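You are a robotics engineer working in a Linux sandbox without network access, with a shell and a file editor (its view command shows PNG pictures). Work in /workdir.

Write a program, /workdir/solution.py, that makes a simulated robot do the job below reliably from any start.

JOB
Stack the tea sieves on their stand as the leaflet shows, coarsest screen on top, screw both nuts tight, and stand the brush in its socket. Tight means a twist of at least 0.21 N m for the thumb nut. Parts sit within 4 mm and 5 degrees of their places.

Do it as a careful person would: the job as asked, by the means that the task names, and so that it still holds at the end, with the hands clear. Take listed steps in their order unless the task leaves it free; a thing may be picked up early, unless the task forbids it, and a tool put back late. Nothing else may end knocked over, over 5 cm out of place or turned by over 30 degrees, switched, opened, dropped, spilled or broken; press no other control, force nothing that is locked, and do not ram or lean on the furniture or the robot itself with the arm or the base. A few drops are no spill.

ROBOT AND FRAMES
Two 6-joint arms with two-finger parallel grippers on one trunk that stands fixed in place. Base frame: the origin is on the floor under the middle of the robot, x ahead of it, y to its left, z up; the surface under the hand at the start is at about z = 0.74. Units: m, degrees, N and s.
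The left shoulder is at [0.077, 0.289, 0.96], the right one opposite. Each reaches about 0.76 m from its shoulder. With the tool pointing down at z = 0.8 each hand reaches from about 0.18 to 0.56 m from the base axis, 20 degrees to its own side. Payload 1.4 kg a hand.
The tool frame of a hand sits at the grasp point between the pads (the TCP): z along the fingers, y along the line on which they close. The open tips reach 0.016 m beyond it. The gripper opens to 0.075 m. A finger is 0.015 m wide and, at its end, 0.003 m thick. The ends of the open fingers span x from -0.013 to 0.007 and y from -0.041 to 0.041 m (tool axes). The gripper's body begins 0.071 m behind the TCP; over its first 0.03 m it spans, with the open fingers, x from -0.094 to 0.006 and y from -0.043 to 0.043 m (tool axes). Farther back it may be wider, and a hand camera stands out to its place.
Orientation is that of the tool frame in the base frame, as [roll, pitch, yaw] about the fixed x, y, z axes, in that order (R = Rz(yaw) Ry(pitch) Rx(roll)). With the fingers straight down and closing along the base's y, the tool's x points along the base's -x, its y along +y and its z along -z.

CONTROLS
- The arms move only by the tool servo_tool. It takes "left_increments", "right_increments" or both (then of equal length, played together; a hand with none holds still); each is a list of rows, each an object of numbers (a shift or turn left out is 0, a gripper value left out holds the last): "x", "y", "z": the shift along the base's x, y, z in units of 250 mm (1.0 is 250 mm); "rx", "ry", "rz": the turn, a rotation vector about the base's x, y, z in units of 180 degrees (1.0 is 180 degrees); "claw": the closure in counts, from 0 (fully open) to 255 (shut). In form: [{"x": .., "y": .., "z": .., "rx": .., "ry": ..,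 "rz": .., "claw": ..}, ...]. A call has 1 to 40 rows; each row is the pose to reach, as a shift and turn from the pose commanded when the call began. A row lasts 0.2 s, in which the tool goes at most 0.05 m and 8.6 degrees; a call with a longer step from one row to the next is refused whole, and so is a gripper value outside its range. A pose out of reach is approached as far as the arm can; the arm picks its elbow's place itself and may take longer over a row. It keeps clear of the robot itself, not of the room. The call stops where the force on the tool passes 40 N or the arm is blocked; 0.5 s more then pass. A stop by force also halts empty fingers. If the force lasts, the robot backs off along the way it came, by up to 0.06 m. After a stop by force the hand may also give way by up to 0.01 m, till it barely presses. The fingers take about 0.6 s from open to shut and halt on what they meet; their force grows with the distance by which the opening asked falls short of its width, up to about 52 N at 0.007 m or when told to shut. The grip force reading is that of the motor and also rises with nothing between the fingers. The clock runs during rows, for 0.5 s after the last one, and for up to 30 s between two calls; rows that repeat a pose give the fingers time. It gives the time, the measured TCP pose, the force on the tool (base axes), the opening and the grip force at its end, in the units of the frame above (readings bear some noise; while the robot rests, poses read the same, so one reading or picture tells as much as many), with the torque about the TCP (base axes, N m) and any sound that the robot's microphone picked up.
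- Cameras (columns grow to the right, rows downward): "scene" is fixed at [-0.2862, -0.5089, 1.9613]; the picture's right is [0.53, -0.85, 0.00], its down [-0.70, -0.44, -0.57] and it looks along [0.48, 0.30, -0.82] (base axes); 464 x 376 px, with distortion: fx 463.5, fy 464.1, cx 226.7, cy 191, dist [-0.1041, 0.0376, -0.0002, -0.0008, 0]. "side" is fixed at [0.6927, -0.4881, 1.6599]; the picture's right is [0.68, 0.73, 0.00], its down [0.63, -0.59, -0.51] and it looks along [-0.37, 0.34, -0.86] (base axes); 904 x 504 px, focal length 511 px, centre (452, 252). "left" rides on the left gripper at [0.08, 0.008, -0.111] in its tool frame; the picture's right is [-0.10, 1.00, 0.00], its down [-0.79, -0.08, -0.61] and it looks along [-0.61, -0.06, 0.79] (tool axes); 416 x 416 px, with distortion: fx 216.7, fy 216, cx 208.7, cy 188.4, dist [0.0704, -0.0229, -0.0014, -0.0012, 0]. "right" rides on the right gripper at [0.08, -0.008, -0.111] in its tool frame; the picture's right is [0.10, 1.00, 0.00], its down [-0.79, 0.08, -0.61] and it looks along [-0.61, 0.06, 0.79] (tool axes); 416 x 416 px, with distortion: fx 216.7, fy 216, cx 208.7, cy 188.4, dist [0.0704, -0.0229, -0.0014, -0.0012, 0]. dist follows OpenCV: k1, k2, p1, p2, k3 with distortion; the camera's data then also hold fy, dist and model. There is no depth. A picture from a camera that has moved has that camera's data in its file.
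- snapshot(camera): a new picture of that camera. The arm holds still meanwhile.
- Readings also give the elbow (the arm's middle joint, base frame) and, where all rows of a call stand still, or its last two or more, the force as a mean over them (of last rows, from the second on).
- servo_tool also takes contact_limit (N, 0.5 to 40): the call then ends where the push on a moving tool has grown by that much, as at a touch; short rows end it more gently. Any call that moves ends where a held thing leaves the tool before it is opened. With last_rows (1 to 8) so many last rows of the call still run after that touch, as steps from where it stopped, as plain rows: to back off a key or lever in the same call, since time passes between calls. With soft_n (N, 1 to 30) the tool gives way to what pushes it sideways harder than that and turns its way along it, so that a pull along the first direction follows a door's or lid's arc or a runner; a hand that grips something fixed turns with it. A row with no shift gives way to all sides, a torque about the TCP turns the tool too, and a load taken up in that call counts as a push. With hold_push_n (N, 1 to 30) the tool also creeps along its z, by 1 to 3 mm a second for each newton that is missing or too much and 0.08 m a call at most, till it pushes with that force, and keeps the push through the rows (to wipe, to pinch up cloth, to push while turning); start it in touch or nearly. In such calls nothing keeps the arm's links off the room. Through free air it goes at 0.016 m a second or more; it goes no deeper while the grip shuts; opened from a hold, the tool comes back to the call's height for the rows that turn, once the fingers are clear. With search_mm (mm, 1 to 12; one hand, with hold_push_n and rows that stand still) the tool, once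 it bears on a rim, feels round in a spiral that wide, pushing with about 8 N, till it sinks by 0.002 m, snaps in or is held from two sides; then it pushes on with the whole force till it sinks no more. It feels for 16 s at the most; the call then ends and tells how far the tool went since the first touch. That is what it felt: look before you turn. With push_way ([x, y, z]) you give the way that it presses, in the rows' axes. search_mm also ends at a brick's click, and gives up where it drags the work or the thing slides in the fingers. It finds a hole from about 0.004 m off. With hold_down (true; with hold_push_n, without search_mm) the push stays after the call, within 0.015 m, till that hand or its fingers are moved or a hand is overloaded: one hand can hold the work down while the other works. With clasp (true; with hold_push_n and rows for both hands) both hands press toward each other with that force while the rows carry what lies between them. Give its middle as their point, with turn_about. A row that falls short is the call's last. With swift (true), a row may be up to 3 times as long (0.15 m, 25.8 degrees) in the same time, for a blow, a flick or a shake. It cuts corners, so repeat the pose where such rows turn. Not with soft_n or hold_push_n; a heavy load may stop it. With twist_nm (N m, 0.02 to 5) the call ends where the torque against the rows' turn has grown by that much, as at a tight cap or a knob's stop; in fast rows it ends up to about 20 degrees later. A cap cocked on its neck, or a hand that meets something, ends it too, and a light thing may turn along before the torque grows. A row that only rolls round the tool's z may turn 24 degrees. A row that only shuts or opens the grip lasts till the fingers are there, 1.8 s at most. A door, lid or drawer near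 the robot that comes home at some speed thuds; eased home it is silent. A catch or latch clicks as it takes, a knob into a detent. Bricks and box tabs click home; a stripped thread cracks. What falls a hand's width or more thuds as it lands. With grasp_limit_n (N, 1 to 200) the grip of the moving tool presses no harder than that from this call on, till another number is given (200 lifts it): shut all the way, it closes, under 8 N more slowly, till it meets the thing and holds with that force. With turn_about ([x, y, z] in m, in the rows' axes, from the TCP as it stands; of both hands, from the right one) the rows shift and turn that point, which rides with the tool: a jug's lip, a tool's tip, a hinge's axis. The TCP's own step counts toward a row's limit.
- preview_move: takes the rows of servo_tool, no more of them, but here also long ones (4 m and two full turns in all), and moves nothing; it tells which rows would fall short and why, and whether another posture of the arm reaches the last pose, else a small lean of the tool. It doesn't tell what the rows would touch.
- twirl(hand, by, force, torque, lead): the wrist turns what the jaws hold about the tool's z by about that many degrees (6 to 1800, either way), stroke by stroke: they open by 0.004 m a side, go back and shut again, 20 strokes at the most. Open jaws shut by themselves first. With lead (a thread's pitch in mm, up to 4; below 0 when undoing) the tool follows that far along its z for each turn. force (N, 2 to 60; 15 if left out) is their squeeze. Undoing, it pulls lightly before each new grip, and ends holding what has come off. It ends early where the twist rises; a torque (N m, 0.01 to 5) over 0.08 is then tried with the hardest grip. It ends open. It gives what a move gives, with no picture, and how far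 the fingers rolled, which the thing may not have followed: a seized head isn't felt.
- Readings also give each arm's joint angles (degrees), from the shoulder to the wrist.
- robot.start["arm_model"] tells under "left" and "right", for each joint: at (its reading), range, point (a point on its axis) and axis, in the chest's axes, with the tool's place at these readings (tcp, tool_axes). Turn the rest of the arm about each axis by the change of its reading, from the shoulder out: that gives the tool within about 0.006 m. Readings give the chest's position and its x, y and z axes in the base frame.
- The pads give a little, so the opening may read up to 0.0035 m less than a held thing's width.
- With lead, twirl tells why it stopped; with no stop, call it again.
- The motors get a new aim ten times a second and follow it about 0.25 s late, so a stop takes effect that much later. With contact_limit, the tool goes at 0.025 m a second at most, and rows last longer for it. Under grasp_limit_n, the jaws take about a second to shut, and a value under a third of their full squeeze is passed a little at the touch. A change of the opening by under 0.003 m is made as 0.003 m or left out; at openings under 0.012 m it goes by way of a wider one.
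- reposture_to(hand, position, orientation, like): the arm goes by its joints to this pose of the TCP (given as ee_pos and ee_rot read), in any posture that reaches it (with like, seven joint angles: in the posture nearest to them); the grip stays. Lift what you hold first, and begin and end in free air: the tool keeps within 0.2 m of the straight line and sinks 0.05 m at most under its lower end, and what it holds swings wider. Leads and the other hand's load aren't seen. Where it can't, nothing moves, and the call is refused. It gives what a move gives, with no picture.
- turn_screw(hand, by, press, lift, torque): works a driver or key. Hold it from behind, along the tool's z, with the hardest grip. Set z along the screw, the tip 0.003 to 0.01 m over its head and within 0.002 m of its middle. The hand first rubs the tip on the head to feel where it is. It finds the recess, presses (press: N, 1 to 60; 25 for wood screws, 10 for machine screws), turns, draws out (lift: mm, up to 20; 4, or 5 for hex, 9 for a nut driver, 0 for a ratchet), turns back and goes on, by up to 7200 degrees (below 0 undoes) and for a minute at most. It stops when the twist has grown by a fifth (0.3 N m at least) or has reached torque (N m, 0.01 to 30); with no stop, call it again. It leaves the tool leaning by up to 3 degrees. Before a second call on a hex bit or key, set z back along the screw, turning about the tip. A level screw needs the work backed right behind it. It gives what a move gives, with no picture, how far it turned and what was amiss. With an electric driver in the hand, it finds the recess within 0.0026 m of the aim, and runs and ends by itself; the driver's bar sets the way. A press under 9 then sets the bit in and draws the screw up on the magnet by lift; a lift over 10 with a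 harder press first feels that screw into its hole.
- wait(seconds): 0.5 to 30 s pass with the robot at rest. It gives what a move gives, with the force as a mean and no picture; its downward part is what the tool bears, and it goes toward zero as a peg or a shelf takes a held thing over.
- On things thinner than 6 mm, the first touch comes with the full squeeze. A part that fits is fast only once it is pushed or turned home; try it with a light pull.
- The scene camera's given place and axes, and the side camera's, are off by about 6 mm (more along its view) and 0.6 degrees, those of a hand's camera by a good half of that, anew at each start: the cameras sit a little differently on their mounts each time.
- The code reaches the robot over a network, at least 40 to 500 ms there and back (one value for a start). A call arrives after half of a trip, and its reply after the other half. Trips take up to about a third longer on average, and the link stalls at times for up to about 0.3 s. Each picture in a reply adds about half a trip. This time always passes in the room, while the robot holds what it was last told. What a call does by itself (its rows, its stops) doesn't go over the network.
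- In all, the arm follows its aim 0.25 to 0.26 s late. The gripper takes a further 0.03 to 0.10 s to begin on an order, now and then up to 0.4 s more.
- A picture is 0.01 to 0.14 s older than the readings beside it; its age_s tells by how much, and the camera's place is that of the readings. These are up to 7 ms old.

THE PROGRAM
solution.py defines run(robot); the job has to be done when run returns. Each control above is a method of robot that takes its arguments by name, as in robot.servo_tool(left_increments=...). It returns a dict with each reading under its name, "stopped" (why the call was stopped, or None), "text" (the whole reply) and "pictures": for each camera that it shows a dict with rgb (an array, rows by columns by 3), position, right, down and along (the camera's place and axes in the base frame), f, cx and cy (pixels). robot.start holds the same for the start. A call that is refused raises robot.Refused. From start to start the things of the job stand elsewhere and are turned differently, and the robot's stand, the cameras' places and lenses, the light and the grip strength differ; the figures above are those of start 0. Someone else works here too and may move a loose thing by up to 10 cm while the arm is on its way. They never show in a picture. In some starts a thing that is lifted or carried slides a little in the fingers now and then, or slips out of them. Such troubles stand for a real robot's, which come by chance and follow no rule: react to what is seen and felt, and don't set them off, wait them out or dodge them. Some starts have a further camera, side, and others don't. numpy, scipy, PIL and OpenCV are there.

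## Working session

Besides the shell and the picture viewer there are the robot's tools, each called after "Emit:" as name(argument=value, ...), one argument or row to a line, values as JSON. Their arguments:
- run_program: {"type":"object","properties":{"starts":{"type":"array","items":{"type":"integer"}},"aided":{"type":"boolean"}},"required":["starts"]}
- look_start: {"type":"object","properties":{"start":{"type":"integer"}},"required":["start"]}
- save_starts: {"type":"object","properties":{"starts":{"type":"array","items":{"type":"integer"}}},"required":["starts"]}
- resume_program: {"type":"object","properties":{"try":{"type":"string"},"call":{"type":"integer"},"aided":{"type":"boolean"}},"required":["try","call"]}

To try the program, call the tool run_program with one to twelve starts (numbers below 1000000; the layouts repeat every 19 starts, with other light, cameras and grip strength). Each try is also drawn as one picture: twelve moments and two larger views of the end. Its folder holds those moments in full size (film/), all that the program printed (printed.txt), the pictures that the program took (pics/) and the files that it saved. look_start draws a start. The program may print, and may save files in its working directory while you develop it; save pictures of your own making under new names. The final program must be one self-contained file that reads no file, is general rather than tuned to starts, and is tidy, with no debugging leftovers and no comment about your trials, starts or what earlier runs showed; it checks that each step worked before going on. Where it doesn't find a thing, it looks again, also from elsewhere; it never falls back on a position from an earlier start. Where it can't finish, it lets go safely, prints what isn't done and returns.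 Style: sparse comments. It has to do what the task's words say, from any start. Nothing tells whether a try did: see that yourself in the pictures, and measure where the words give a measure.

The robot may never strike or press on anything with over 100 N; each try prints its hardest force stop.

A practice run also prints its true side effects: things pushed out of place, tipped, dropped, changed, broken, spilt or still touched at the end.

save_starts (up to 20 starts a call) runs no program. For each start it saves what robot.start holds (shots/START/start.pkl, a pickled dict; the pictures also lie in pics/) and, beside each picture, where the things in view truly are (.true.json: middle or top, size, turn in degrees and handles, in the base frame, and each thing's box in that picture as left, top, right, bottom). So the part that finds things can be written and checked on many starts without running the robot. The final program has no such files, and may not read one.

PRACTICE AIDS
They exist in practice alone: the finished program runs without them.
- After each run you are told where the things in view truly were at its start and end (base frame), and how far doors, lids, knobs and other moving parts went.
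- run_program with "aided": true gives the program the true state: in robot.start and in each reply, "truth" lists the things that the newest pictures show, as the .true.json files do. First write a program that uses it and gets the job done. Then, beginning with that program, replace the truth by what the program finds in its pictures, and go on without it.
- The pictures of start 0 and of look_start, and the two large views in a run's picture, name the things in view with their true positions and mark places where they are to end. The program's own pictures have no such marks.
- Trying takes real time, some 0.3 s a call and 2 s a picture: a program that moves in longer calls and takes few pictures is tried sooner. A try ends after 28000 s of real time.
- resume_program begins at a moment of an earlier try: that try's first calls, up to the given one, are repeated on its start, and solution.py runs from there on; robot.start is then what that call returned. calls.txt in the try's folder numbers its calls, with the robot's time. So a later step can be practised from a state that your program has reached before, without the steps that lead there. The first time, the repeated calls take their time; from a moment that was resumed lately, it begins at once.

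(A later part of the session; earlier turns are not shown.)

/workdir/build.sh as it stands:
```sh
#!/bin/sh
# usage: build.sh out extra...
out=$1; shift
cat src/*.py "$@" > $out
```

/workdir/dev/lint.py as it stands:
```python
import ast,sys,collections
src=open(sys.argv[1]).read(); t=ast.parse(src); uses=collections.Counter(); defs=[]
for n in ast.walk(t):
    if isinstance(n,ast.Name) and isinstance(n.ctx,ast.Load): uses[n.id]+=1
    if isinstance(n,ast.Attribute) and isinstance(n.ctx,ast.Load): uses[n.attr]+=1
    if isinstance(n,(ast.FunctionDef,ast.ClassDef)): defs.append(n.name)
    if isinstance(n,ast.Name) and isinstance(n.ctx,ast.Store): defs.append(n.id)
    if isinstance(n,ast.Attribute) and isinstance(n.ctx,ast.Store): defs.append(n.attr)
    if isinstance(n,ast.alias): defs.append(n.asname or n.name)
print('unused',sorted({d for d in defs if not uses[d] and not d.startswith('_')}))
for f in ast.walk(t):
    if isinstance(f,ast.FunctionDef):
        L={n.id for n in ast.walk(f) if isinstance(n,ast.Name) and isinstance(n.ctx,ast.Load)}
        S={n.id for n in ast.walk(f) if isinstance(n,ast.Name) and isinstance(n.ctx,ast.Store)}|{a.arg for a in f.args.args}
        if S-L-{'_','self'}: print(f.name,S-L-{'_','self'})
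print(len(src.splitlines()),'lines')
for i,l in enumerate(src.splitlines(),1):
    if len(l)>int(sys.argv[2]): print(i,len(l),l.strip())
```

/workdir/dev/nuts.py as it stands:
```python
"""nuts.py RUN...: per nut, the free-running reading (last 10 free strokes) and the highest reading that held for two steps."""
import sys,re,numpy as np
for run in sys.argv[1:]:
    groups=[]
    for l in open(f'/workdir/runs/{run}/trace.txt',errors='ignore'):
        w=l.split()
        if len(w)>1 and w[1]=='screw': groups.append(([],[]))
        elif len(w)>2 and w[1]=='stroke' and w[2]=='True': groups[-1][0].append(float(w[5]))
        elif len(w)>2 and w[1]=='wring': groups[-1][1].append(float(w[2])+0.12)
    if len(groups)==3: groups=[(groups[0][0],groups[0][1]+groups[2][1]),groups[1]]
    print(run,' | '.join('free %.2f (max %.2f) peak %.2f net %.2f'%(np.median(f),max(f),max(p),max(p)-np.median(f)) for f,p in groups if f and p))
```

```bash
cd /workdir && cat src/c_vision.py src/e_plan.py
```

```text
# ---------------------------------------------------------------- pictures

MARK_SPACING = 3.5
RANDOM = np.random.default_rng(0)


def camera_pose(shot):
    axes = np.stack([shot["right"], shot["down"], shot["along"]], 1)
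    return rigid(shot["position"], Rotation.from_matrix(axes).as_matrix())


class Picture:
    def __init__(self, shot):
        self.focal = np.array([shot["f"], shot.get("fy", shot["f"])])
        self.centre = np.array([shot["cx"], shot["cy"]])
        self.lens = np.array(shot.get("dist", np.zeros(5)), float)
        self.lab = cv2.cvtColor(np.asarray(shot["rgb"], np.float32) / 255, cv2.COLOR_RGB2Lab)
        self.smooth = cv2.GaussianBlur(self.lab, (0, 0), 0.6)
        self.clear = np.zeros(self.lab.shape[:2], np.uint8)
        self.clear[3:-3, 3:-3] = 1
        self.slopes = {}

    def in_tint(self, tint):
        """The picture with the nearness to a hue and saturation as its first channel, in which shadows hardly show."""
        if tint is None:
            return self
        other, light, colour = copy.copy(self), self.smooth[..., :1], self.smooth[..., 1:]
        off = np.linalg.norm(colour / (light + 16) - np.float32(tint), axis=-1, keepdims=True)
        other.lab = other.smooth = np.dstack([40 * np.exp(-(off / 0.2) ** 2), 0.7 * colour])
        other.slopes = {}
        return other

    def project(self, p):
        z = np.maximum(p[..., 2], 0.001)
        x, y = np.clip(p[..., 0] / z, -1.6, 1.6), np.clip(p[..., 1] / z, -1.6, 1.6)
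        k1, k2, p1, p2 = self.lens[:4]
        r = x * x + y * y
        g = 1 + r * (k1 + r * k2)
        return np.stack([x * g + 2 * p1 * x * y + p2 * (r + 2 * x * x),
                         y * g + p1 * (r + 2 * y * y) + 2 * p2 * x * y], -1) * self.focal + self.centre

    def index(self, uv):
        rows, columns = self.clear.shape
        i = np.rint(uv).astype(np.int32)
        return np.clip(i[..., 1], 0, rows - 1) * columns + np.clip(i[..., 0], 0, columns - 1)

    def shows(self, p):
        return (self.clear.ravel()[self.index(self.project(p))] > 0) & (p[..., 2] > 0.03)

    def blind(self, p, pad):
        """Leaves out the hull of some points."""
        hull = cv2.convexHull(np.rint(self.project(p)).astype(np.int32))
        cv2.fillPoly(self.clear, [hull], 0)
        cv2.polylines(self.clear, [hull], True, 0, 2 * pad + 1)

    def edges_at(self, T, marks):
        """Pixels and outward normals of a part's marks at poses T in the camera's frame."""
        R = np.swapaxes(T[..., :3, :3], -1, -2)
        p = marks[:, :3] @ R + T[..., None, :3, 3]
        uv = self.project(p)
        along = unit(self.project(p + 0.0005 * marks[:, 3:6] @ R) - uv)
        return uv, np.stack([-along[..., 1], along[..., 0]], -1)

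    def likeness(self, T, marks, blur):
        """How well the picture's slopes agree with a part's edges at each of the poses T."""
        if blur not in self.slopes:
            soft = cv2.GaussianBlur(self.lab, (0, 0), blur)
            g = np.concatenate([cv2.Sobel(soft, -1, 1, 0), cv2.Sobel(soft, -1, 0, 1)], -1) * (blur * 2.5 / 8)
            g *= self.clear[..., None] / (np.linalg.norm(g, axis=-1, keepdims=True) + 7)
            self.slopes[blur] = g.reshape(-1, 6)
        uv, n = self.edges_at(T, marks)
        g, n = self.slopes[blur][self.index(uv)], n.astype(np.float32)
        inward = -(g[..., :3] * n[..., :1] + g[..., 3:] * n[..., 1:])
        fit = np.einsum("nmc,mc->nm", inward, marks[:, 6:9].astype(np.float32))
        fit *= np.abs(fit) / (np.linalg.norm(inward, axis=-1) + 0.02)
        plain = ~marks[:, 6:9].any(1)
        if plain.any():
            g, n = g[:, plain], n[:, plain]
            along = g[..., :3] * n[..., 1:] - g[..., 3:] * n[..., :1]
            fit[:, plain] = np.linalg.norm(inward[:, plain], axis=-1) - np.linalg.norm(along, axis=-1)
        number = marks[:, 9].astype(int)
        weight = np.bincount(number)[number] ** -0.5
        return fit @ (weight / weight.sum())

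    def nearest_edges(self, uv, n, colours, reach):
        """Offsets along the normals to the best edge of each colour, and its strength."""
        steps = np.arange(-reach - 1, reach + 1.01, 0.5)
        line = uv[:, None] + n[:, None] * steps[:, None]
        across = np.stack([-n[:, 1], n[:, 0]], -1)[:, None]
        profile = np.mean([cv2.remap(self.smooth, (line + across * k).astype(np.float32), None, cv2.INTER_LINEAR,
                                     borderMode=cv2.BORDER_REPLICATE) for k in (-1.2, 0, 1.2)], 0)
        step = profile[:, :-2] - profile[:, 2:]
        s = np.where(colours.any(1)[:, None], np.einsum("msc,mc->ms", step, colours), np.linalg.norm(step, axis=2))
        steps = steps[2:-2]
        peak = np.where((s[:, 1:-1] >= s[:, :-2]) & (s[:, 1:-1] >= s[:, 2:]), np.maximum(s[:, 1:-1], 0), 0)
        j, i = (peak * np.exp(-(steps / reach) ** 2)).argmax(1), np.arange(len(uv))
        a, b, c = s[i, j], s[i, j + 1], s[i, j + 2]
        return steps[j] + np.clip(0.25 * (a - c) / np.minimum(a - 2 * b + c, -1e-6), -0.5, 0.5), peak[i, j]

    def sensitivity(self, T, marks, n):
        """Pixels that each mark moves along its normal for a small twist of the part."""
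        p = apply(T, marks[:, :3])
        uv = self.project(p)
        g = np.stack([((self.project(p + 1e-5 * e) - uv) * n).sum(1) for e in T[:3, :3].T], -1) / 1e-5
        return np.c_[g, np.cross(marks[:, :3], g)]


def thinned(marks, most):
    return marks[np.linspace(0, len(marks) - 1, min(most, len(marks))).astype(int)]


def likenesses(picture, shape, poses, blur):
    """The likeness of a part at many poses in the camera's frame; a part that isn't round is judged by its top."""
    eyes, views = inverse(poses)[:, :3, 3], np.zeros(len(poses))
    if shape.round:
        poses = poses @ rigid(R=turn(2, np.arctan2(eyes[:, 1], eyes[:, 0])))
        eyes = np.c_[np.hypot(eyes[:, 0], eyes[:, 1]), views, eyes[:, 2]]
        views = np.rint(np.arctan2(eyes[:, 0], eyes[:, 2] - shape.height / 2) / 0.2)
    score = np.zeros(len(poses))
    for view in np.unique(views):
        if shape.round:
            eye = np.median(eyes[views == view], 0)
            marks = shape.outline(eye, 0.003)
            marks = marks[~shape.hides(eye, marks[:, :3], -0.0004) & (marks[:, 10] > 0)]
        else:
            marks = Shape(0, 0, [Line(e.a, e.b, e.out, e.colour) for e in shape.edges[:4]], []).outline(UP, 0.005)
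        if len(marks) > 12:
            for part in np.array_split(np.flatnonzero(views == view), np.sum(views == view) // 4000 + 1):
                score[part] = picture.likeness(poses[part], thinned(marks, 48), blur)
    return score


def draw_twists(covariance, count):
    value, axes = np.linalg.eigh(covariance)
    return RANDOM.standard_normal((count, 6)) * np.sqrt(np.maximum(value, 0)) @ axes.T


def best_twist(picture, T, marks, covariance):
    """Searches from coarse to fine, within the covariance, for the twist that fits the part to the picture."""
    marks = thinned(marks[marks[:, 10] > 0], 110)
    A = picture.sensitivity(T, marks, picture.edges_at(T, marks)[1])
    seen = A.T @ A / len(A)
    pixels = np.sqrt(np.trace(seen @ covariance))
    if pixels < 0.7:
        return np.zeros(6)
    stiffness = np.linalg.inv(covariance)
    tries = np.r_[np.zeros((1, 6)), 1.3 * draw_twists(covariance, int(np.clip(40 * pixels ** 2, 200, 2500)))]
    for blur in (4, 2.5, 2.5, 1.5, 1.5, 1, 1):
        if blur > max(pixels, 1):
            continue
        doubt = np.einsum("ni,ij,nj->n", tries, stiffness, tries)
        best = tries[np.argsort(0.004 * doubt - picture.likeness(T @ twist(tries), marks, blur))[:12]]
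        near = np.linalg.inv(stiffness + seen * 6 / blur ** 2)
        tries = np.r_[best, np.repeat(best, 25, 0) + draw_twists(near, 25 * len(best))]
    return best[0]


class Match:
    """The fit of a part's edges to a picture, as evidence on the twist from its expected pose T."""

    def __init__(self, picture, T, covariance, marks_at):
        self.quality, self.likeness, self.count, self.surprise = 0.0, 0.0, 0, np.inf
        self.expected, self.twist, marks = T, np.zeros(6), marks_at(T)
        if marks[:, 10].sum() < 10:
            return
        x = best_twist(picture, T, marks, covariance)
        if np.abs(x[:3]).max() > 0.001 or np.abs(x[3:]).max() > 0.02:
            marks = marks_at(T @ twist(x))
            if marks[:, 10].sum() < 10:
                return
        own = marks[:, 9:10] == np.unique(marks[:, 9])
        bias = np.hypot(0.25, 0.00015 * picture.focal[0] / np.linalg.norm(T[:3, 3]))
        for reach in (3, 2, 2, 1.5):
            uv, n = picture.edges_at(T @ twist(x), marks)
            offset, strength = picture.nearest_edges(uv, n, marks[:, 6:9], reach)
            A = picture.sensitivity(T @ twist(x), marks, n)
            wanted, miss = offset + A @ x, offset
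            for _ in range(3):
                w = np.clip(strength / 4, 0, 1) ** 2 / (1 + (miss / (0.35 * reach)) ** 2) ** 2 / 0.5 ** 2
                # Each edge may lie a little off as a whole, which caps what it can tell.
                shared = own * w[:, None]
                share = shared.T / (shared.sum(0) + bias ** -2)[:, None]
                weighted = A.T * w - (A.T @ shared) @ share
                self.information, self.pull = weighted @ A, weighted @ wanted
                x = covariance @ np.linalg.solve(np.eye(6) + self.information @ covariance, self.pull)
                miss = wanted - A @ x
                miss = miss - own @ (share @ miss)
        clear = marks[:, 10] > 0
        self.twist, self.count, self.edges = x, int(clear.sum()), marks[:, 9]
        self.hits = np.clip(strength / 2 - 0.3, 0, 1) * (np.abs(wanted - A @ x) < 0.7 + bias)
        # Faint edges count only where they show.
        self.quality = float(np.average(self.hits, weights=np.where(clear, 1, 0.3 * self.hits)))
        self.likeness = float(picture.likeness((T @ twist(x))[None], marks[clear], 1)[0])
        self.surprise = float(x @ np.linalg.solve(covariance, x))

    def chi_square(self, covariance):
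        """How much worse the edges fit if the pose is held to the given covariance."""
        x = covariance @ np.linalg.solve(np.eye(6) + self.information @ covariance, self.pull)
        d = x - self.twist
        return float(x @ np.linalg.solve(covariance, x) + d @ self.information @ d)


# ---------------------------------------------------------------- room for the hands

def hand_balls(opening):
    """Balls (x, y, z, radius) that fill the wrist, the fingers, the gripper's body and the camera."""
    balls = [(*-WRIST_TO_TCP, r) for r in (0.044, 0.05, 0.045)]
    for z, back, r, n in ((0.0145, -0.004, 0.0017, 2), (0.009, -0.01, 0.002, 3), (0.003, -0.016, 0.0022, 4),
                          (-0.004, -0.022, 0.0027, 5), (-0.012, -0.028, 0.0035, 5), (-0.021, -0.035, 0.005, 5),
                          (-0.032, -0.048, 0.007, 5), (-0.044, -0.08, 0.01, 5)):
        balls += [(x, s * (opening / 2 + r), z, r) for x in np.linspace(back + r, FINGER_FRONT - r, n) for s in (1, -1)]
    root = max(opening / 2 + 0.01, 0.031)
    balls += [(x, y, -0.06, 0.014) for x in np.linspace(-0.083, -0.005, 5) for y in (root, -root)]
    balls += [(x, 0, -0.06, 0.014) for x in (-0.083, -0.063)]
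    balls += [(x, y, -0.086, 0.018) for x in np.linspace(-0.079, -0.009, 4) for y in (-0.028, 0, 0.028)]
    balls += [(-0.044, 0, -0.125, 0.036)]
    balls += [(x, 0, -0.123, 0.01) for x in (0.0, 0.02, 0.04, 0.06)]
    balls += [(0.086, y, -0.12, 0.016) for y in (0.008, -0.008)]
    return np.array(balls)


def load_balls(thing, grip):
    """Balls that fill a held thing, in the tool's frame; grip is the thing's pose there."""
    balls = np.concatenate([solid.balls() for solid in thing.shape.solids if solid.balls().size])
    return np.c_[apply(grip, balls[:, :3]), balls[:, 3]]


def placed(poses, balls):
    return balls[:, :3] @ np.swapaxes(poses[:, :3, :3], 1, 2) + poses[:, None, :3, 3]


class Room:
    """Where a hand can be: joint limits and the gaps to the table, the parts and what stands behind them."""

    def __init__(self, world, hand, opening, load=None, without=()):
        self.tool, self.balls = world.tools[hand], hand_balls(opening)
        self.bulky = self.balls[self.balls[:, 3] > 0.008]
        if load is not None:
            self.balls = np.r_[self.balls, load]
        self.things = [(inverse(thing.pose()), thing.shape) for thing in world.known()
                       if thing not in without and not thing.held()]
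        self.back, self.middle, self.slack = world.back, world.stand.place()[1], world.slack

    def ease(self, poses):
        """Degrees to the nearest joint limit, or millimetres to where the arm thinks that it meets the robot."""
        q = self.tool.joints_for(poses)
        margins = np.degrees(np.minimum(q - JOINT_LOW, JOINT_HIGH - q))
        margins[:, 2] *= np.minimum(np.abs(margins[:, 2]) / 64, 1) ** 1.6
        ease = margins.min(1)
        near = (ease > -5) & (poses[:, 0, 3] < 0.35)
        p = placed(forward(self.tool.hand, q[near]), self.bulky)
        gap = np.min([solid.distance(p) for solid in (PLINTH, *ARM_FEET)], 0) - self.bulky[:, 3]
        ease[near] = np.minimum(ease[near], 1000 * gap.min(1))
        return ease

    def centres(self, poses):
        """Where the balls are; the first two are the wrist's motors, which keep to the arm's plane."""
        p = placed(poses, self.balls)
        across = unit(np.cross(UP, p[:, 0] - arm_base(self.tool.hand)))
        ahead = unit(np.cross(poses[:, :3, 2], across))
        p[:, 0] += 0.06 * ahead
        p[:, 1] += WRIST * np.cross(ahead, across)
        return p

    def gaps(self, poses, balls=None):
        """The gap around each ball at each pose, up to 0.03."""
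        balls, p = (self.balls, self.centres(poses)) if balls is None else (balls, placed(poses, balls))
        floor = TABLE + np.where(balls[:, 3] > 0.008, 0.012, 0.002)
        leaflet = self.back + 0.3 * (p[..., 2] - TABLE) + 0.6 * np.maximum(p[..., 1] - self.middle, 0)
        gap = np.minimum(p[..., 2] - floor, leaflet - p[..., 0])
        near = p[..., 0] < 0.24
        gap[near] = np.minimum(gap[near], PLINTH.distance(p[near]) + 0.004)
        for to_thing, shape in self.things:
            local, reach = apply(to_thing, p), balls[:, 3] + 0.03
            near = np.hypot(local[..., 0], local[..., 1]) < shape.radius + reach
            near &= local[..., 2] < shape.height + reach
            if near.any():
                gap[near] = np.minimum(gap[near], np.min([s.distance(local[near]) for s in shape.solids], 0))
        return np.minimum(gap - balls[:, 3] + self.slack, 0.03)

    def gap(self, poses):
        return self.gaps(poses).min(1)

    def route(self, start, goal, margin=0.015):
        """Poses to pass from start to goal, joined by free straight ways, or None."""
        ends = np.array([start, goal])
        end_gap, least_ease = self.gap(ends), min(3.0, self.ease(ends).min() - 0.5)

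        def free(poses):
            away = np.linalg.norm(poses[:, None, :3, 3] - ends[:, :3, 3], axis=-1)
            need = np.minimum((end_gap - 0.002 + 0.08 * np.maximum(away - 0.03, 0)).min(1), margin)
            ok = self.ease(poses) > least_ease
            ok[ok] = self.gap(poses[ok]) > need[ok]
            return ok

        def joined(A, B):
            way = between(A, B, 0.008)
            return free(way[::-5]).all() and free(way).all()

        if joined(start, goal):
            return [goal]
        nodes, halfway = [], forward(self.tool.hand, joints(self.tool.hand, ends).mean(0))
        turned_far = np.linalg.norm(rotvec(start @ inverse(goal))) > 1.5
        for end, other in (ends, ends[::-1]):
            home = unit((arm_base(self.tool.hand) - end[:3, 3]) * (1, 1, 0))
            tipped = Rotation.from_rotvec(np.cross(UP, home) * 0.25).as_matrix() @ end[:3, :3]
            shifts = [np.zeros(3)] + [turn(2, a) @ home * d for a in np.radians([0, 30, -30, 60, -60, 95, -95])
                                      for d in (0.06, 0.13)]
            for up, shift, R in itertools.product((0, 0.02, 0.05, 0.09, 0.14, 0.19), shifts,
                                                  (end[:3, :3], (halfway if turned_far else other)[:3, :3], tipped)):
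                nodes.append(rigid(end[:3, 3] + up * UP + shift, R))
        nodes = np.array(nodes)
        nodes = np.r_[ends, nodes[free(nodes)]]
        angle = np.arccos(np.clip((np.einsum("aij,bij->ab", nodes[:, :3, :3], nodes[:, :3, :3]) - 1) / 2, -1, 1))
        length = np.linalg.norm(nodes[:, None, :3, 3] - nodes[:, :3, 3], axis=-1) + 0.1 * angle
        cramped = 1 + 60 * (0.03 - self.gap(nodes))
        cost = np.where(angle < 2.4, length * (cramped[:, None] + cramped) / 2 + 0.04, np.inf)
        checked = set()
        for _ in range(400):
            before = dijkstra(cost, indices=1, return_predecessors=True)[1]
            if before[0] < 0:
                return None
            path = [0]
            while path[-1] != 1:
                path.append(before[path[-1]])
            for a, b in zip(path, path[1:]):
                if (a, b) not in checked:
                    if not joined(nodes[a], nodes[b]):
                        # Ways much like a blocked one are tried later.
                        alike = np.exp(-(length[a][:, None] + length[b]) / 0.06)
                        cost += 0.1 * (alike + alike.T)
                        cost[a, b] = cost[b, a] = np.inf
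                        break
                    checked.add((a, b))
            else:
                return list(nodes[path[1:]])
        return None

    def worth(self, poses, heights, watched):
        """How comfortable it is to come straight down to each pose, with a point of the tool's frame in clear sight.

        Below 0 it can't be done."""
        ease = [(self.ease(raised(poses, h)) - 1) / full for h, full in zip(heights, (12, 12, 4))]
        worth = np.minimum(np.min(ease, 0), 1)
        bulk = np.clip((-self.balls[:, 2] - 0.02) / 0.035, 0, 1)
        for h in heights:
            ok = worth > 0
            room = (self.gaps(raised(poses[ok], h)) - 0.0005 - 0.0035 * bulk) / (0.002 + 0.02 * bulk)
            worth[ok] = np.minimum(worth[ok], room.min(1))
        sight = np.linspace(self.tool.camera.local[:3, 3], watched, 9)[:-3]
        ok = worth > 0
        clear = self.gaps(raised(poses[ok], heights[1]), np.c_[sight, np.zeros(6)]).min(1)
        worth[ok] *= 0.4 + 20 * np.maximum(clear, 0)
        return worth
```

```bash
cd /workdir && sed -n 1,354p src/d_world.py
```

```text
# ---------------------------------------------------------------- what is known of the arms and the parts

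PARTS = ("stand", "pan", "ring", "ring", "ring", "fine screen", "medium screen", "coarse screen", "lid", "bar",
         "nut", "nut", "brush")
FIRST_SHAPE = {"bar": "bar on blocks"}
SHAPE_ERROR = spread(0.15, 0.1)
DRIFT = spread(0.7, 0.2)
JOLT = spread(4, 4)
SEATED_PLAY = spread((0.7, 0.7, 0.5), (2, 2, 0))
SLIP = spread((5, 0.7, 5), (2, 10, 2))


class Frame:
    """A pose that hangs on a parent's, with six slots in the world's Kalman filter."""

    def __init__(self, world, parent=None, local=np.eye(4), covariance=spread(0, 0)):
        self.world, self.slots = world, world.allot(self, 6)
        self.hang(parent, local, covariance)

    def hang(self, parent, local, covariance):
        self.parent, self.local = parent, local
        self.world.P[self.slots], self.world.P[:, self.slots] = 0, 0
        self.doubt(covariance)

    def doubt(self, covariance):
        self.world.P[self.slots, self.slots] += covariance

    def pose(self):
        return self.parent.pose() @ self.local if self.parent else self.local

    def place(self):
        return self.pose()[:3, 3]

    def jacobian(self):
        J = self.parent.jacobian() if self.parent else np.zeros((6, len(self.world.P)))
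        J[:, self.slots] += adjoint(self.pose())
        return J

    def absorb(self, change):
        self.local = self.local @ twist(change)


class Linkage:
    """The true tool pose for a reading: joint offsets, the mount's shift and tilt, and sag."""

    def __init__(self, world, hand, reading):
        self.world, self.hand, self.slots = world, hand, world.allot(self, 15)
        self.errors = np.r_[np.zeros(9), np.radians([0, -0.65, 0, 0.25, 0, 0.3])]
        deviation = np.r_[np.radians([0.6] * 3 + [2.8] * 3), 0.01, 0.005, 0.005, np.radians([0.4] * 3 + [0.25] * 3)]
        world.P[self.slots, self.slots] = np.diag(deviation ** 2)
        self.q = joints(hand, reading)

    def bends(self, q, e):
        upper, fore, last = np.sin([q[..., 1], q[..., 1] + q[..., 2] - ELBOW_BEND, q[..., 1:4].sum(-1)])
        sag = e[..., 12:] * np.stack([upper + 0.7 * fore, fore, last], -1)
        return e[..., :6] + sag @ np.eye(6)[1:4]

    def mount(self, e):
        base = rigid(arm_base(self.hand))
        return base @ twist(e[..., 6:12]) @ inverse(base)

    def pose(self, e=None):
        e = self.errors if e is None else e
        return self.mount(e) @ forward(self.hand, self.q + self.bends(self.q, e))

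    def joints_for(self, T):
        q = joints(self.hand, inverse(self.mount(self.errors)) @ T)
        return q - self.bends(q - self.errors[:6], self.errors)

    def jacobian(self):
        J = np.zeros((6, len(self.world.P)))
        J[:, self.slots] = untwist(self.pose(self.errors + 1e-5 * np.eye(15)) @ inverse(self.pose())).T / 1e-5
        return J

    def absorb(self, change):
        self.errors = self.errors + change


class Tool(Frame):
    def __init__(self, world, hand, start):
        self.hand, self.reading, self.opening = hand, read_pose(start, hand), start[hand + "_grip_width"]
        super().__init__(world, Linkage(world, hand, self.reading), np.eye(4), DRIFT)
        self.mount = inverse(self.reading) @ camera_pose(start["pictures"][hand])
        self.camera = Frame(world, self, self.mount, spread((3, 3, 4), 0.35))
        self.fingers = Thing(world, "fingers", open_fingers(), self)
        self.finger_looks = 0

    def read(self, reading):
        """Takes a new reading; the part of the error that no model explains fades with the way gone."""
        step = untwist(inverse(self.reading) @ reading)
        self.reading, self.parent.q = reading, joints(self.hand, reading)
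        keep = np.exp(-np.linalg.norm(step[:3]) / 0.06 - np.linalg.norm(step[3:]) / 0.3)
        self.local = twist(keep * untwist(self.local))
        self.world.P[self.slots] *= keep
        self.world.P[:, self.slots] *= keep
        self.doubt((1 - keep ** 2) * DRIFT)

    def joints_for(self, T):
        return self.parent.joints_for(T @ inverse(self.local))


class Thing(Frame):
    def __init__(self, world, name, shape, parent=None):
        super().__init__(world, parent)
        self.name, self.shape = name, shape
        self.known = self.seen = self.gone = False
        self.lost, self.match, self.seats = True, None, {}

    def move_to(self, parent, covariance):
        self.hang(parent, inverse(parent.pose()) @ self.pose() if parent else self.pose(), covariance)

    def held(self):
        return isinstance(self.parent, Tool)

    def middle(self):
        return apply(self.pose(), UP * self.shape.height / 2)

    def may_have_fallen(self):
        return self is self.world.sought and self.known and bool(self.shape.tumbles)

    def tumble(self):
        self.lost, self.shape = True, SHAPES.get("fallen " + self.name, self.shape)

    def in_own_axes(self, covariance):
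        """Carries the covariance of a twist over from the parent's frame."""
        G = adjoint(inverse(self.local))
        return G @ covariance @ G.T


class World:
    def __init__(self, start):
        self.P, self.owners = np.zeros((0, 0)), []
        self.tools = {hand: Tool(self, hand, start) for hand in HANDS}
        self.things = [Thing(self, name, SHAPES[FIRST_SHAPE.get(name, name)]) for name in (*PARTS, "tray")]
        *self.parts, self.tray = self.things
        self.stand, self.sought, self.back, self.slack = self.things[0], None, 0.5, 0.0
        self.parts[-1].seats[self.tray] = rigid((*HOLDER, TRAY_FLOOR))
        self.plinth = Thing(self, "plinth", Shape(0.5, 0.86, [], [Box(PLINTH.low, PLINTH.high + (0.012, 0, 0.004))]))

    def allot(self, owner, size):
        self.P = np.pad(self.P, (0, size))
        self.owners.append(owner)
        return slice(len(self.P) - size, len(self.P))

    def known(self):
        return [thing for thing in self.things if thing.known]

    def picture(self, hand, shot):
        tool, picture = self.tools[hand], Picture(shot)
        tool.read(camera_pose(shot) @ inverse(tool.mount))
        picture.tool = tool
        if tool.opening > OPEN - 0.002 and tool.finger_looks < 3:
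            tool.finger_looks += 1
            self.fuse(picture, tool.fingers, self.compare(picture, tool.fingers))
        to_camera = inverse(tool.camera.local)
        for side in (1, -1):
            for rows in (FINGER[:3], FINGER[2:]):
                picture.blind(apply(to_camera, [(x, side * (tool.opening / 2 + y), z) for z, back, thick in rows
                                                for x in (back, FINGER_FRONT) for y in (0, thick)]), 3)
        picture.clear[int(picture.project(apply(to_camera, [-0.094, 0, -0.046]))[1]):] = 0
        return picture

    def marks(self, picture, thing, T):
        """The marks of a thing that the camera can see if it lies at T in the camera's frame."""
        eye = inverse(T)[:3, 3]
        marks = thing.shape.outline(eye, MARK_SPACING * np.linalg.norm(eye) / picture.focal[0])
        marks = marks[picture.shows(apply(T, marks[:, :3]))]
        if thing is picture.tool.fingers:
            return marks
        marks = marks[~thing.shape.hides(eye, marks[:, :3], -0.0004)]
        camera = picture.tool.camera.pose()
        for other in self.known() + [self.plinth]:
            if other is not thing and not (other.lost and other.known) and len(marks):
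                back = inverse(other.pose()) @ camera
                marks = marks[~other.shape.hides(back[:3, 3], apply(back @ T, marks[:, :3]), 0.001)]
        return marks

    def relation(self, picture, thing):
        camera, T = picture.tool.camera, thing.pose()
        return inverse(camera.pose()) @ T, adjoint(inverse(T)) @ (thing.jacobian() - camera.jacobian())

    def expected(self, picture, thing):
        T, H = self.relation(picture, thing)
        return T, H @ self.P @ H.T + SHAPE_ERROR

    def compare(self, picture, thing, more=0.0):
        T, covariance = self.expected(picture, thing)
        return Match(picture.in_tint(thing.shape.tint), T, covariance + more, lambda T: self.marks(picture, thing, T))

    def share_shown(self, picture, thing):
        """The share of a thing's outline that is in the picture and not behind something else."""
        T = self.relation(picture, thing)[0]
        eye = inverse(T)[:3, 3]
        if T[2, 3] < 0 or np.linalg.norm(eye) > 0.5:
            return 0.0
        whole = thing.shape.outline(eye, MARK_SPACING * np.linalg.norm(eye) / picture.focal[0])
        return len(self.marks(picture, thing, T)) / max(1, np.sum(~thing.shape.hides(eye, whole[:, :3], -0.0004)))

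    def fuse(self, picture, thing, match):
        """An iterated Kalman update with a match."""
        if match.count == 0:
            return
        done = np.zeros(len(self.P))
        for _ in range(3):
            T, H = self.relation(picture, thing)
            shared = self.P @ H.T
            gain = shared @ np.linalg.inv(np.eye(6) + match.information @ (H @ shared + SHAPE_ERROR))
            change = gain @ (match.pull - match.information @ (untwist(inverse(match.expected) @ T) - H @ done))
            for owner in self.owners:
                owner.absorb((change - done)[owner.slots])
            small, done = np.abs(change - done).max() < 0.002, change
            if small:
                break
        self.P = self.P - gain @ match.information @ shared.T
        self.P = (self.P + self.P.T) / 2

    def track(self, picture):
        """Fits all known things in the picture, the stand first, and notes which are not where they were."""
        shown = {thing: self.share_shown(picture, thing) for thing in self.known()
                 if not (thing.lost and thing is self.sought)}
        for thing in self.things:
            thing.seen, thing.gone, thing.match = False, False, None
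        for thing in sorted(shown, key=lambda thing: -shown[thing] * thing.shape.radius):
            if shown[thing] < 0.12:
                continue
            match = self.compare(picture, thing)
            if match.count and (match.quality < 0.65 or match.surprise > 25) and shown[thing] > 0.3:
                jolt = thing.in_own_axes(SLIP) if thing.held() else JOLT
                jolted = self.compare(picture, thing, jolt)
                if (jolted.quality > max(match.quality + 0.17 * (match.surprise < 25) - 0.02, 0.7)
                        and jolted.likeness > 0.6 * thing.shape.sure):
                    match = jolted
                    if match.chi_square(self.expected(picture, thing)[1]) > 20:
                        thing.doubt(jolt)
                    match.surprise = 0
            thing.match = match
            thing.seen = match.quality > 0.6 and match.surprise < 30 and match.likeness > 0.4 * thing.shape.sure
            if thing.lost:
                thing.seen = thing.seen and match.quality > 0.75 and shown[thing] > 0.5
            if thing.seen:
                thing.lost = False
                self.fuse(picture, thing, match)
            thing.gone = match.quality < 0.5 and match.count >= 12 and shown[thing] > 0.4

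    def review(self, picture):
        """Gives up the places of all loose things that the picture shows to be gone, and looks for them anew."""
        for thing in self.things:
            thing.lost |= thing.gone and thing.parent in (None, self.tray) and thing is not self.stand
        self.discover(picture)

    def discover(self, picture):
        """Looks over the whole picture for the things that are lost."""
        def turn_of(thing):
            return thing.name == "brush", thing is self.tray, thing.name == "pan", thing is not self.sought

        absent = set()
        for thing in sorted(self.things, key=turn_of):
            if thing.lost and thing.shape not in absent and (self.stand.known or thing is self.stand):
                if not self.recognise(picture, thing):
                    absent.add(thing.shape)

    def recognise(self, picture, thing):
        shape, before, found = thing.shape, (thing.parent, thing.local), []
        wide, spin = (4, 0) if shape.round else (12, 5)
        flat = spread((wide, wide, 0.7), (0.3, 0.3, spin))
        guesses = [(parent, local, SEATED_PLAY, 0.1) for parent, local in thing.seats.items() if parent.known]
        for T in self.candidates(picture, thing) if thing is self.sought or self.tray not in thing.seats else ():
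            turned = [T] if shape.tumbles else [T, T @ rigid(R=turn(2, np.pi))]
            if thing.known and not shape.tumbles:
                turned = [max(turned, key=lambda T: T[:3, 0] @ thing.pose()[:3, 0])]
            guesses += [(None, T, flat, 0.1) if tilt_of(T) < 0.1 else (None, T, JOLT, 0.0) for T in turned]
        for parent, T, covariance, liking in guesses + [(*before, JOLT, 0.0)] * thing.may_have_fallen():
            thing.hang(parent, T, covariance)
            match = self.compare(picture, thing)
            thing.hang(parent, T @ twist(match.twist), covariance)
            if self.convinces(picture, thing, match):
                found.append((match.likeness + match.quality + liking, parent, T, covariance, match))
        if not found:
            expected = bool(guesses and thing.seats and not thing.known)
            thing.hang(*(guesses[0][:3] if expected else (*before, JOLT if thing.may_have_fallen() else flat)))
            thing.known |= expected
            return False
        _, parent, T, covariance, thing.match = max(found, key=lambda entry: entry[0])
        anywhere = spread((100, 100, 0), (0, 0, 6 * spin)) + thing.may_have_fallen() * spread(4, 4)
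        thing.hang(parent, T, covariance + (parent is None) * anywhere)
        self.fuse(picture, thing, thing.match)
        self.back = max(self.back, thing.place()[0] + 0.1)
        thing.known, thing.seen, thing.lost = True, True, False
        return True

    def convinces(self, picture, thing, match):
        """Whether a match is good enough to find a lost thing by; less is asked where it was to be expected."""
        asked = 0.7 if thing.parent or thing.known and thing is self.stand else 0.9 if thing.may_have_fallen() else 1
        if (match.quality < max(0.85 * asked, 0.75) or match.likeness < asked * thing.shape.sure
                or match.count < asked * 15):
            return False
        telling = match.hits[np.isin(match.edges, thing.shape.telling) | (thing.known and not thing.shape.tumbles)]
        at_seat = any(np.linalg.norm(apply(parent.pose(), local[:3, 3]) - thing.place()) < 0.025
                      for parent, local in thing.seats.items())
        return (len(telling) >= 6 and telling.mean() > 0.6 and self.share_shown(picture, thing) > asked * 0.5
                and (at_seat or self.vacant(thing, thing.pose()[None])[0] and self.explained(picture, thing) < 0.45)
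                and not self.is_ring(picture, thing))

    def vacant(self, thing, poses):
        """Whether a thing can lie at poses without its middle being in another part."""
        middles, clear = poses[:, :3, 3] + poses[:, :3, 2] * thing.shape.height / 2, np.ones(len(poses), bool)
        for other in self.parts:
            if not other.lost and thing is not self.tray:
                solid = other.shape.solids[0]
                if other.shape.round:
                    hollow = solid.inner if thing.shape.radius < solid.inner else -1
                    solid = Tube(-0.01, solid.high, solid.outer, hollow)
                clear &= solid.distance(apply(inverse(other.pose()), middles)) > 0.001
        return clear

    def explained(self, picture, thing):
        """The share of a thing's edges that lie on those of the things which were seen in the picture."""
        def pixels(thing):
            T = self.relation(picture, thing)[0]
            return picture.project(apply(T, self.marks(picture, thing, T)[:, :3]))

        others = np.concatenate([np.full((1, 2), -9)] + [pixels(other) for other in self.things if other.seen])
        return np.mean(np.linalg.norm(pixels(thing)[:, None] - others, axis=-1).min(1) < 0.6 * MARK_SPACING)

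    def levels(self, p):
        """The heights of the highest known things under points."""
        z = np.full(len(p), TABLE)
        for other in self.things:
            for solid in other.shape.solids if not other.lost else ():
                top = np.ravel(solid.high)[-1]
                under = solid.distance(apply(inverse(other.pose()), p) * (1, 1, 0) + UP * top) < 0.005
                z[under] = np.maximum(z[under], other.place()[2] + top)
        return z

    def is_ring(self, picture, thing):
        """Whether what looks like the pan shows a ring's ledge."""
        if thing.name != "pan":
            return False
        shape, thing.shape = thing.shape, SHAPES["ring"]
        match = self.compare(picture, thing, spread((10, 10, 0), 0))
        thing.shape = shape
        return match.quality > 0.85 and match.likeness > SHAPES["ring"].sure

    def ways_to_lie(self, picture, thing):
        """Guesses all over the picture: upright on the table or, after a fall, in any way and on anything."""
        shape, fallen, centre = thing.shape, thing.may_have_fallen(), picture.tool.place()
        grid = np.arange(-0.3, 0.3, 0.003 if shape.radius < 0.02 else 0.005 if shape.round else 0.007)
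        p = np.stack(np.meshgrid(centre[0] + grid, centre[1] + grid, TABLE + shape.rest), -1).reshape(-1, 3)
        if fallen:
            high = np.c_[p[:, :2], self.levels(p)]
            p = np.r_[p, high[high[:, 2] > p[:, 2] + 0.004]]
        p = np.concatenate([p] + [apply(parent.pose() @ local, RANDOM.normal(0, 0.006, (500, 3)))
```

```bash
cd /workdir && ./build.sh solution.py && python -c "import solution" && python dev/lint.py solution.py 120; grep -n "open(\|pickle\|truth\|print(" solution.py; cp solution.py tmp/final_025.py; ls runs/024_start84; sed -n 300,304p runs/024_start84/calls.txt | cut -c1-400
```

```text
unused ['run']
marks {'eye'}
marks {'eye'}
2003 lines
1795:                print("Trying again, as", fault)
1986:            print("While withdrawing,", fault)
2000:        print("Done: the sieves are stacked, both nuts are tight and the brush stands in its socket.")
2002:        print("Stopped, as %s. Not done: %s." % (fault, "; ".join(step[0] for step in todo)))
calls.txt
film
film.png
log.pkl
pics
printed.txt
solution.py
trace.txt
300 633.2 s servo_tool
301 634.4 s servo_tool
302 635.5 s servo_tool
303 636.6 s servo_tool
304 637.7 s servo_tool
```

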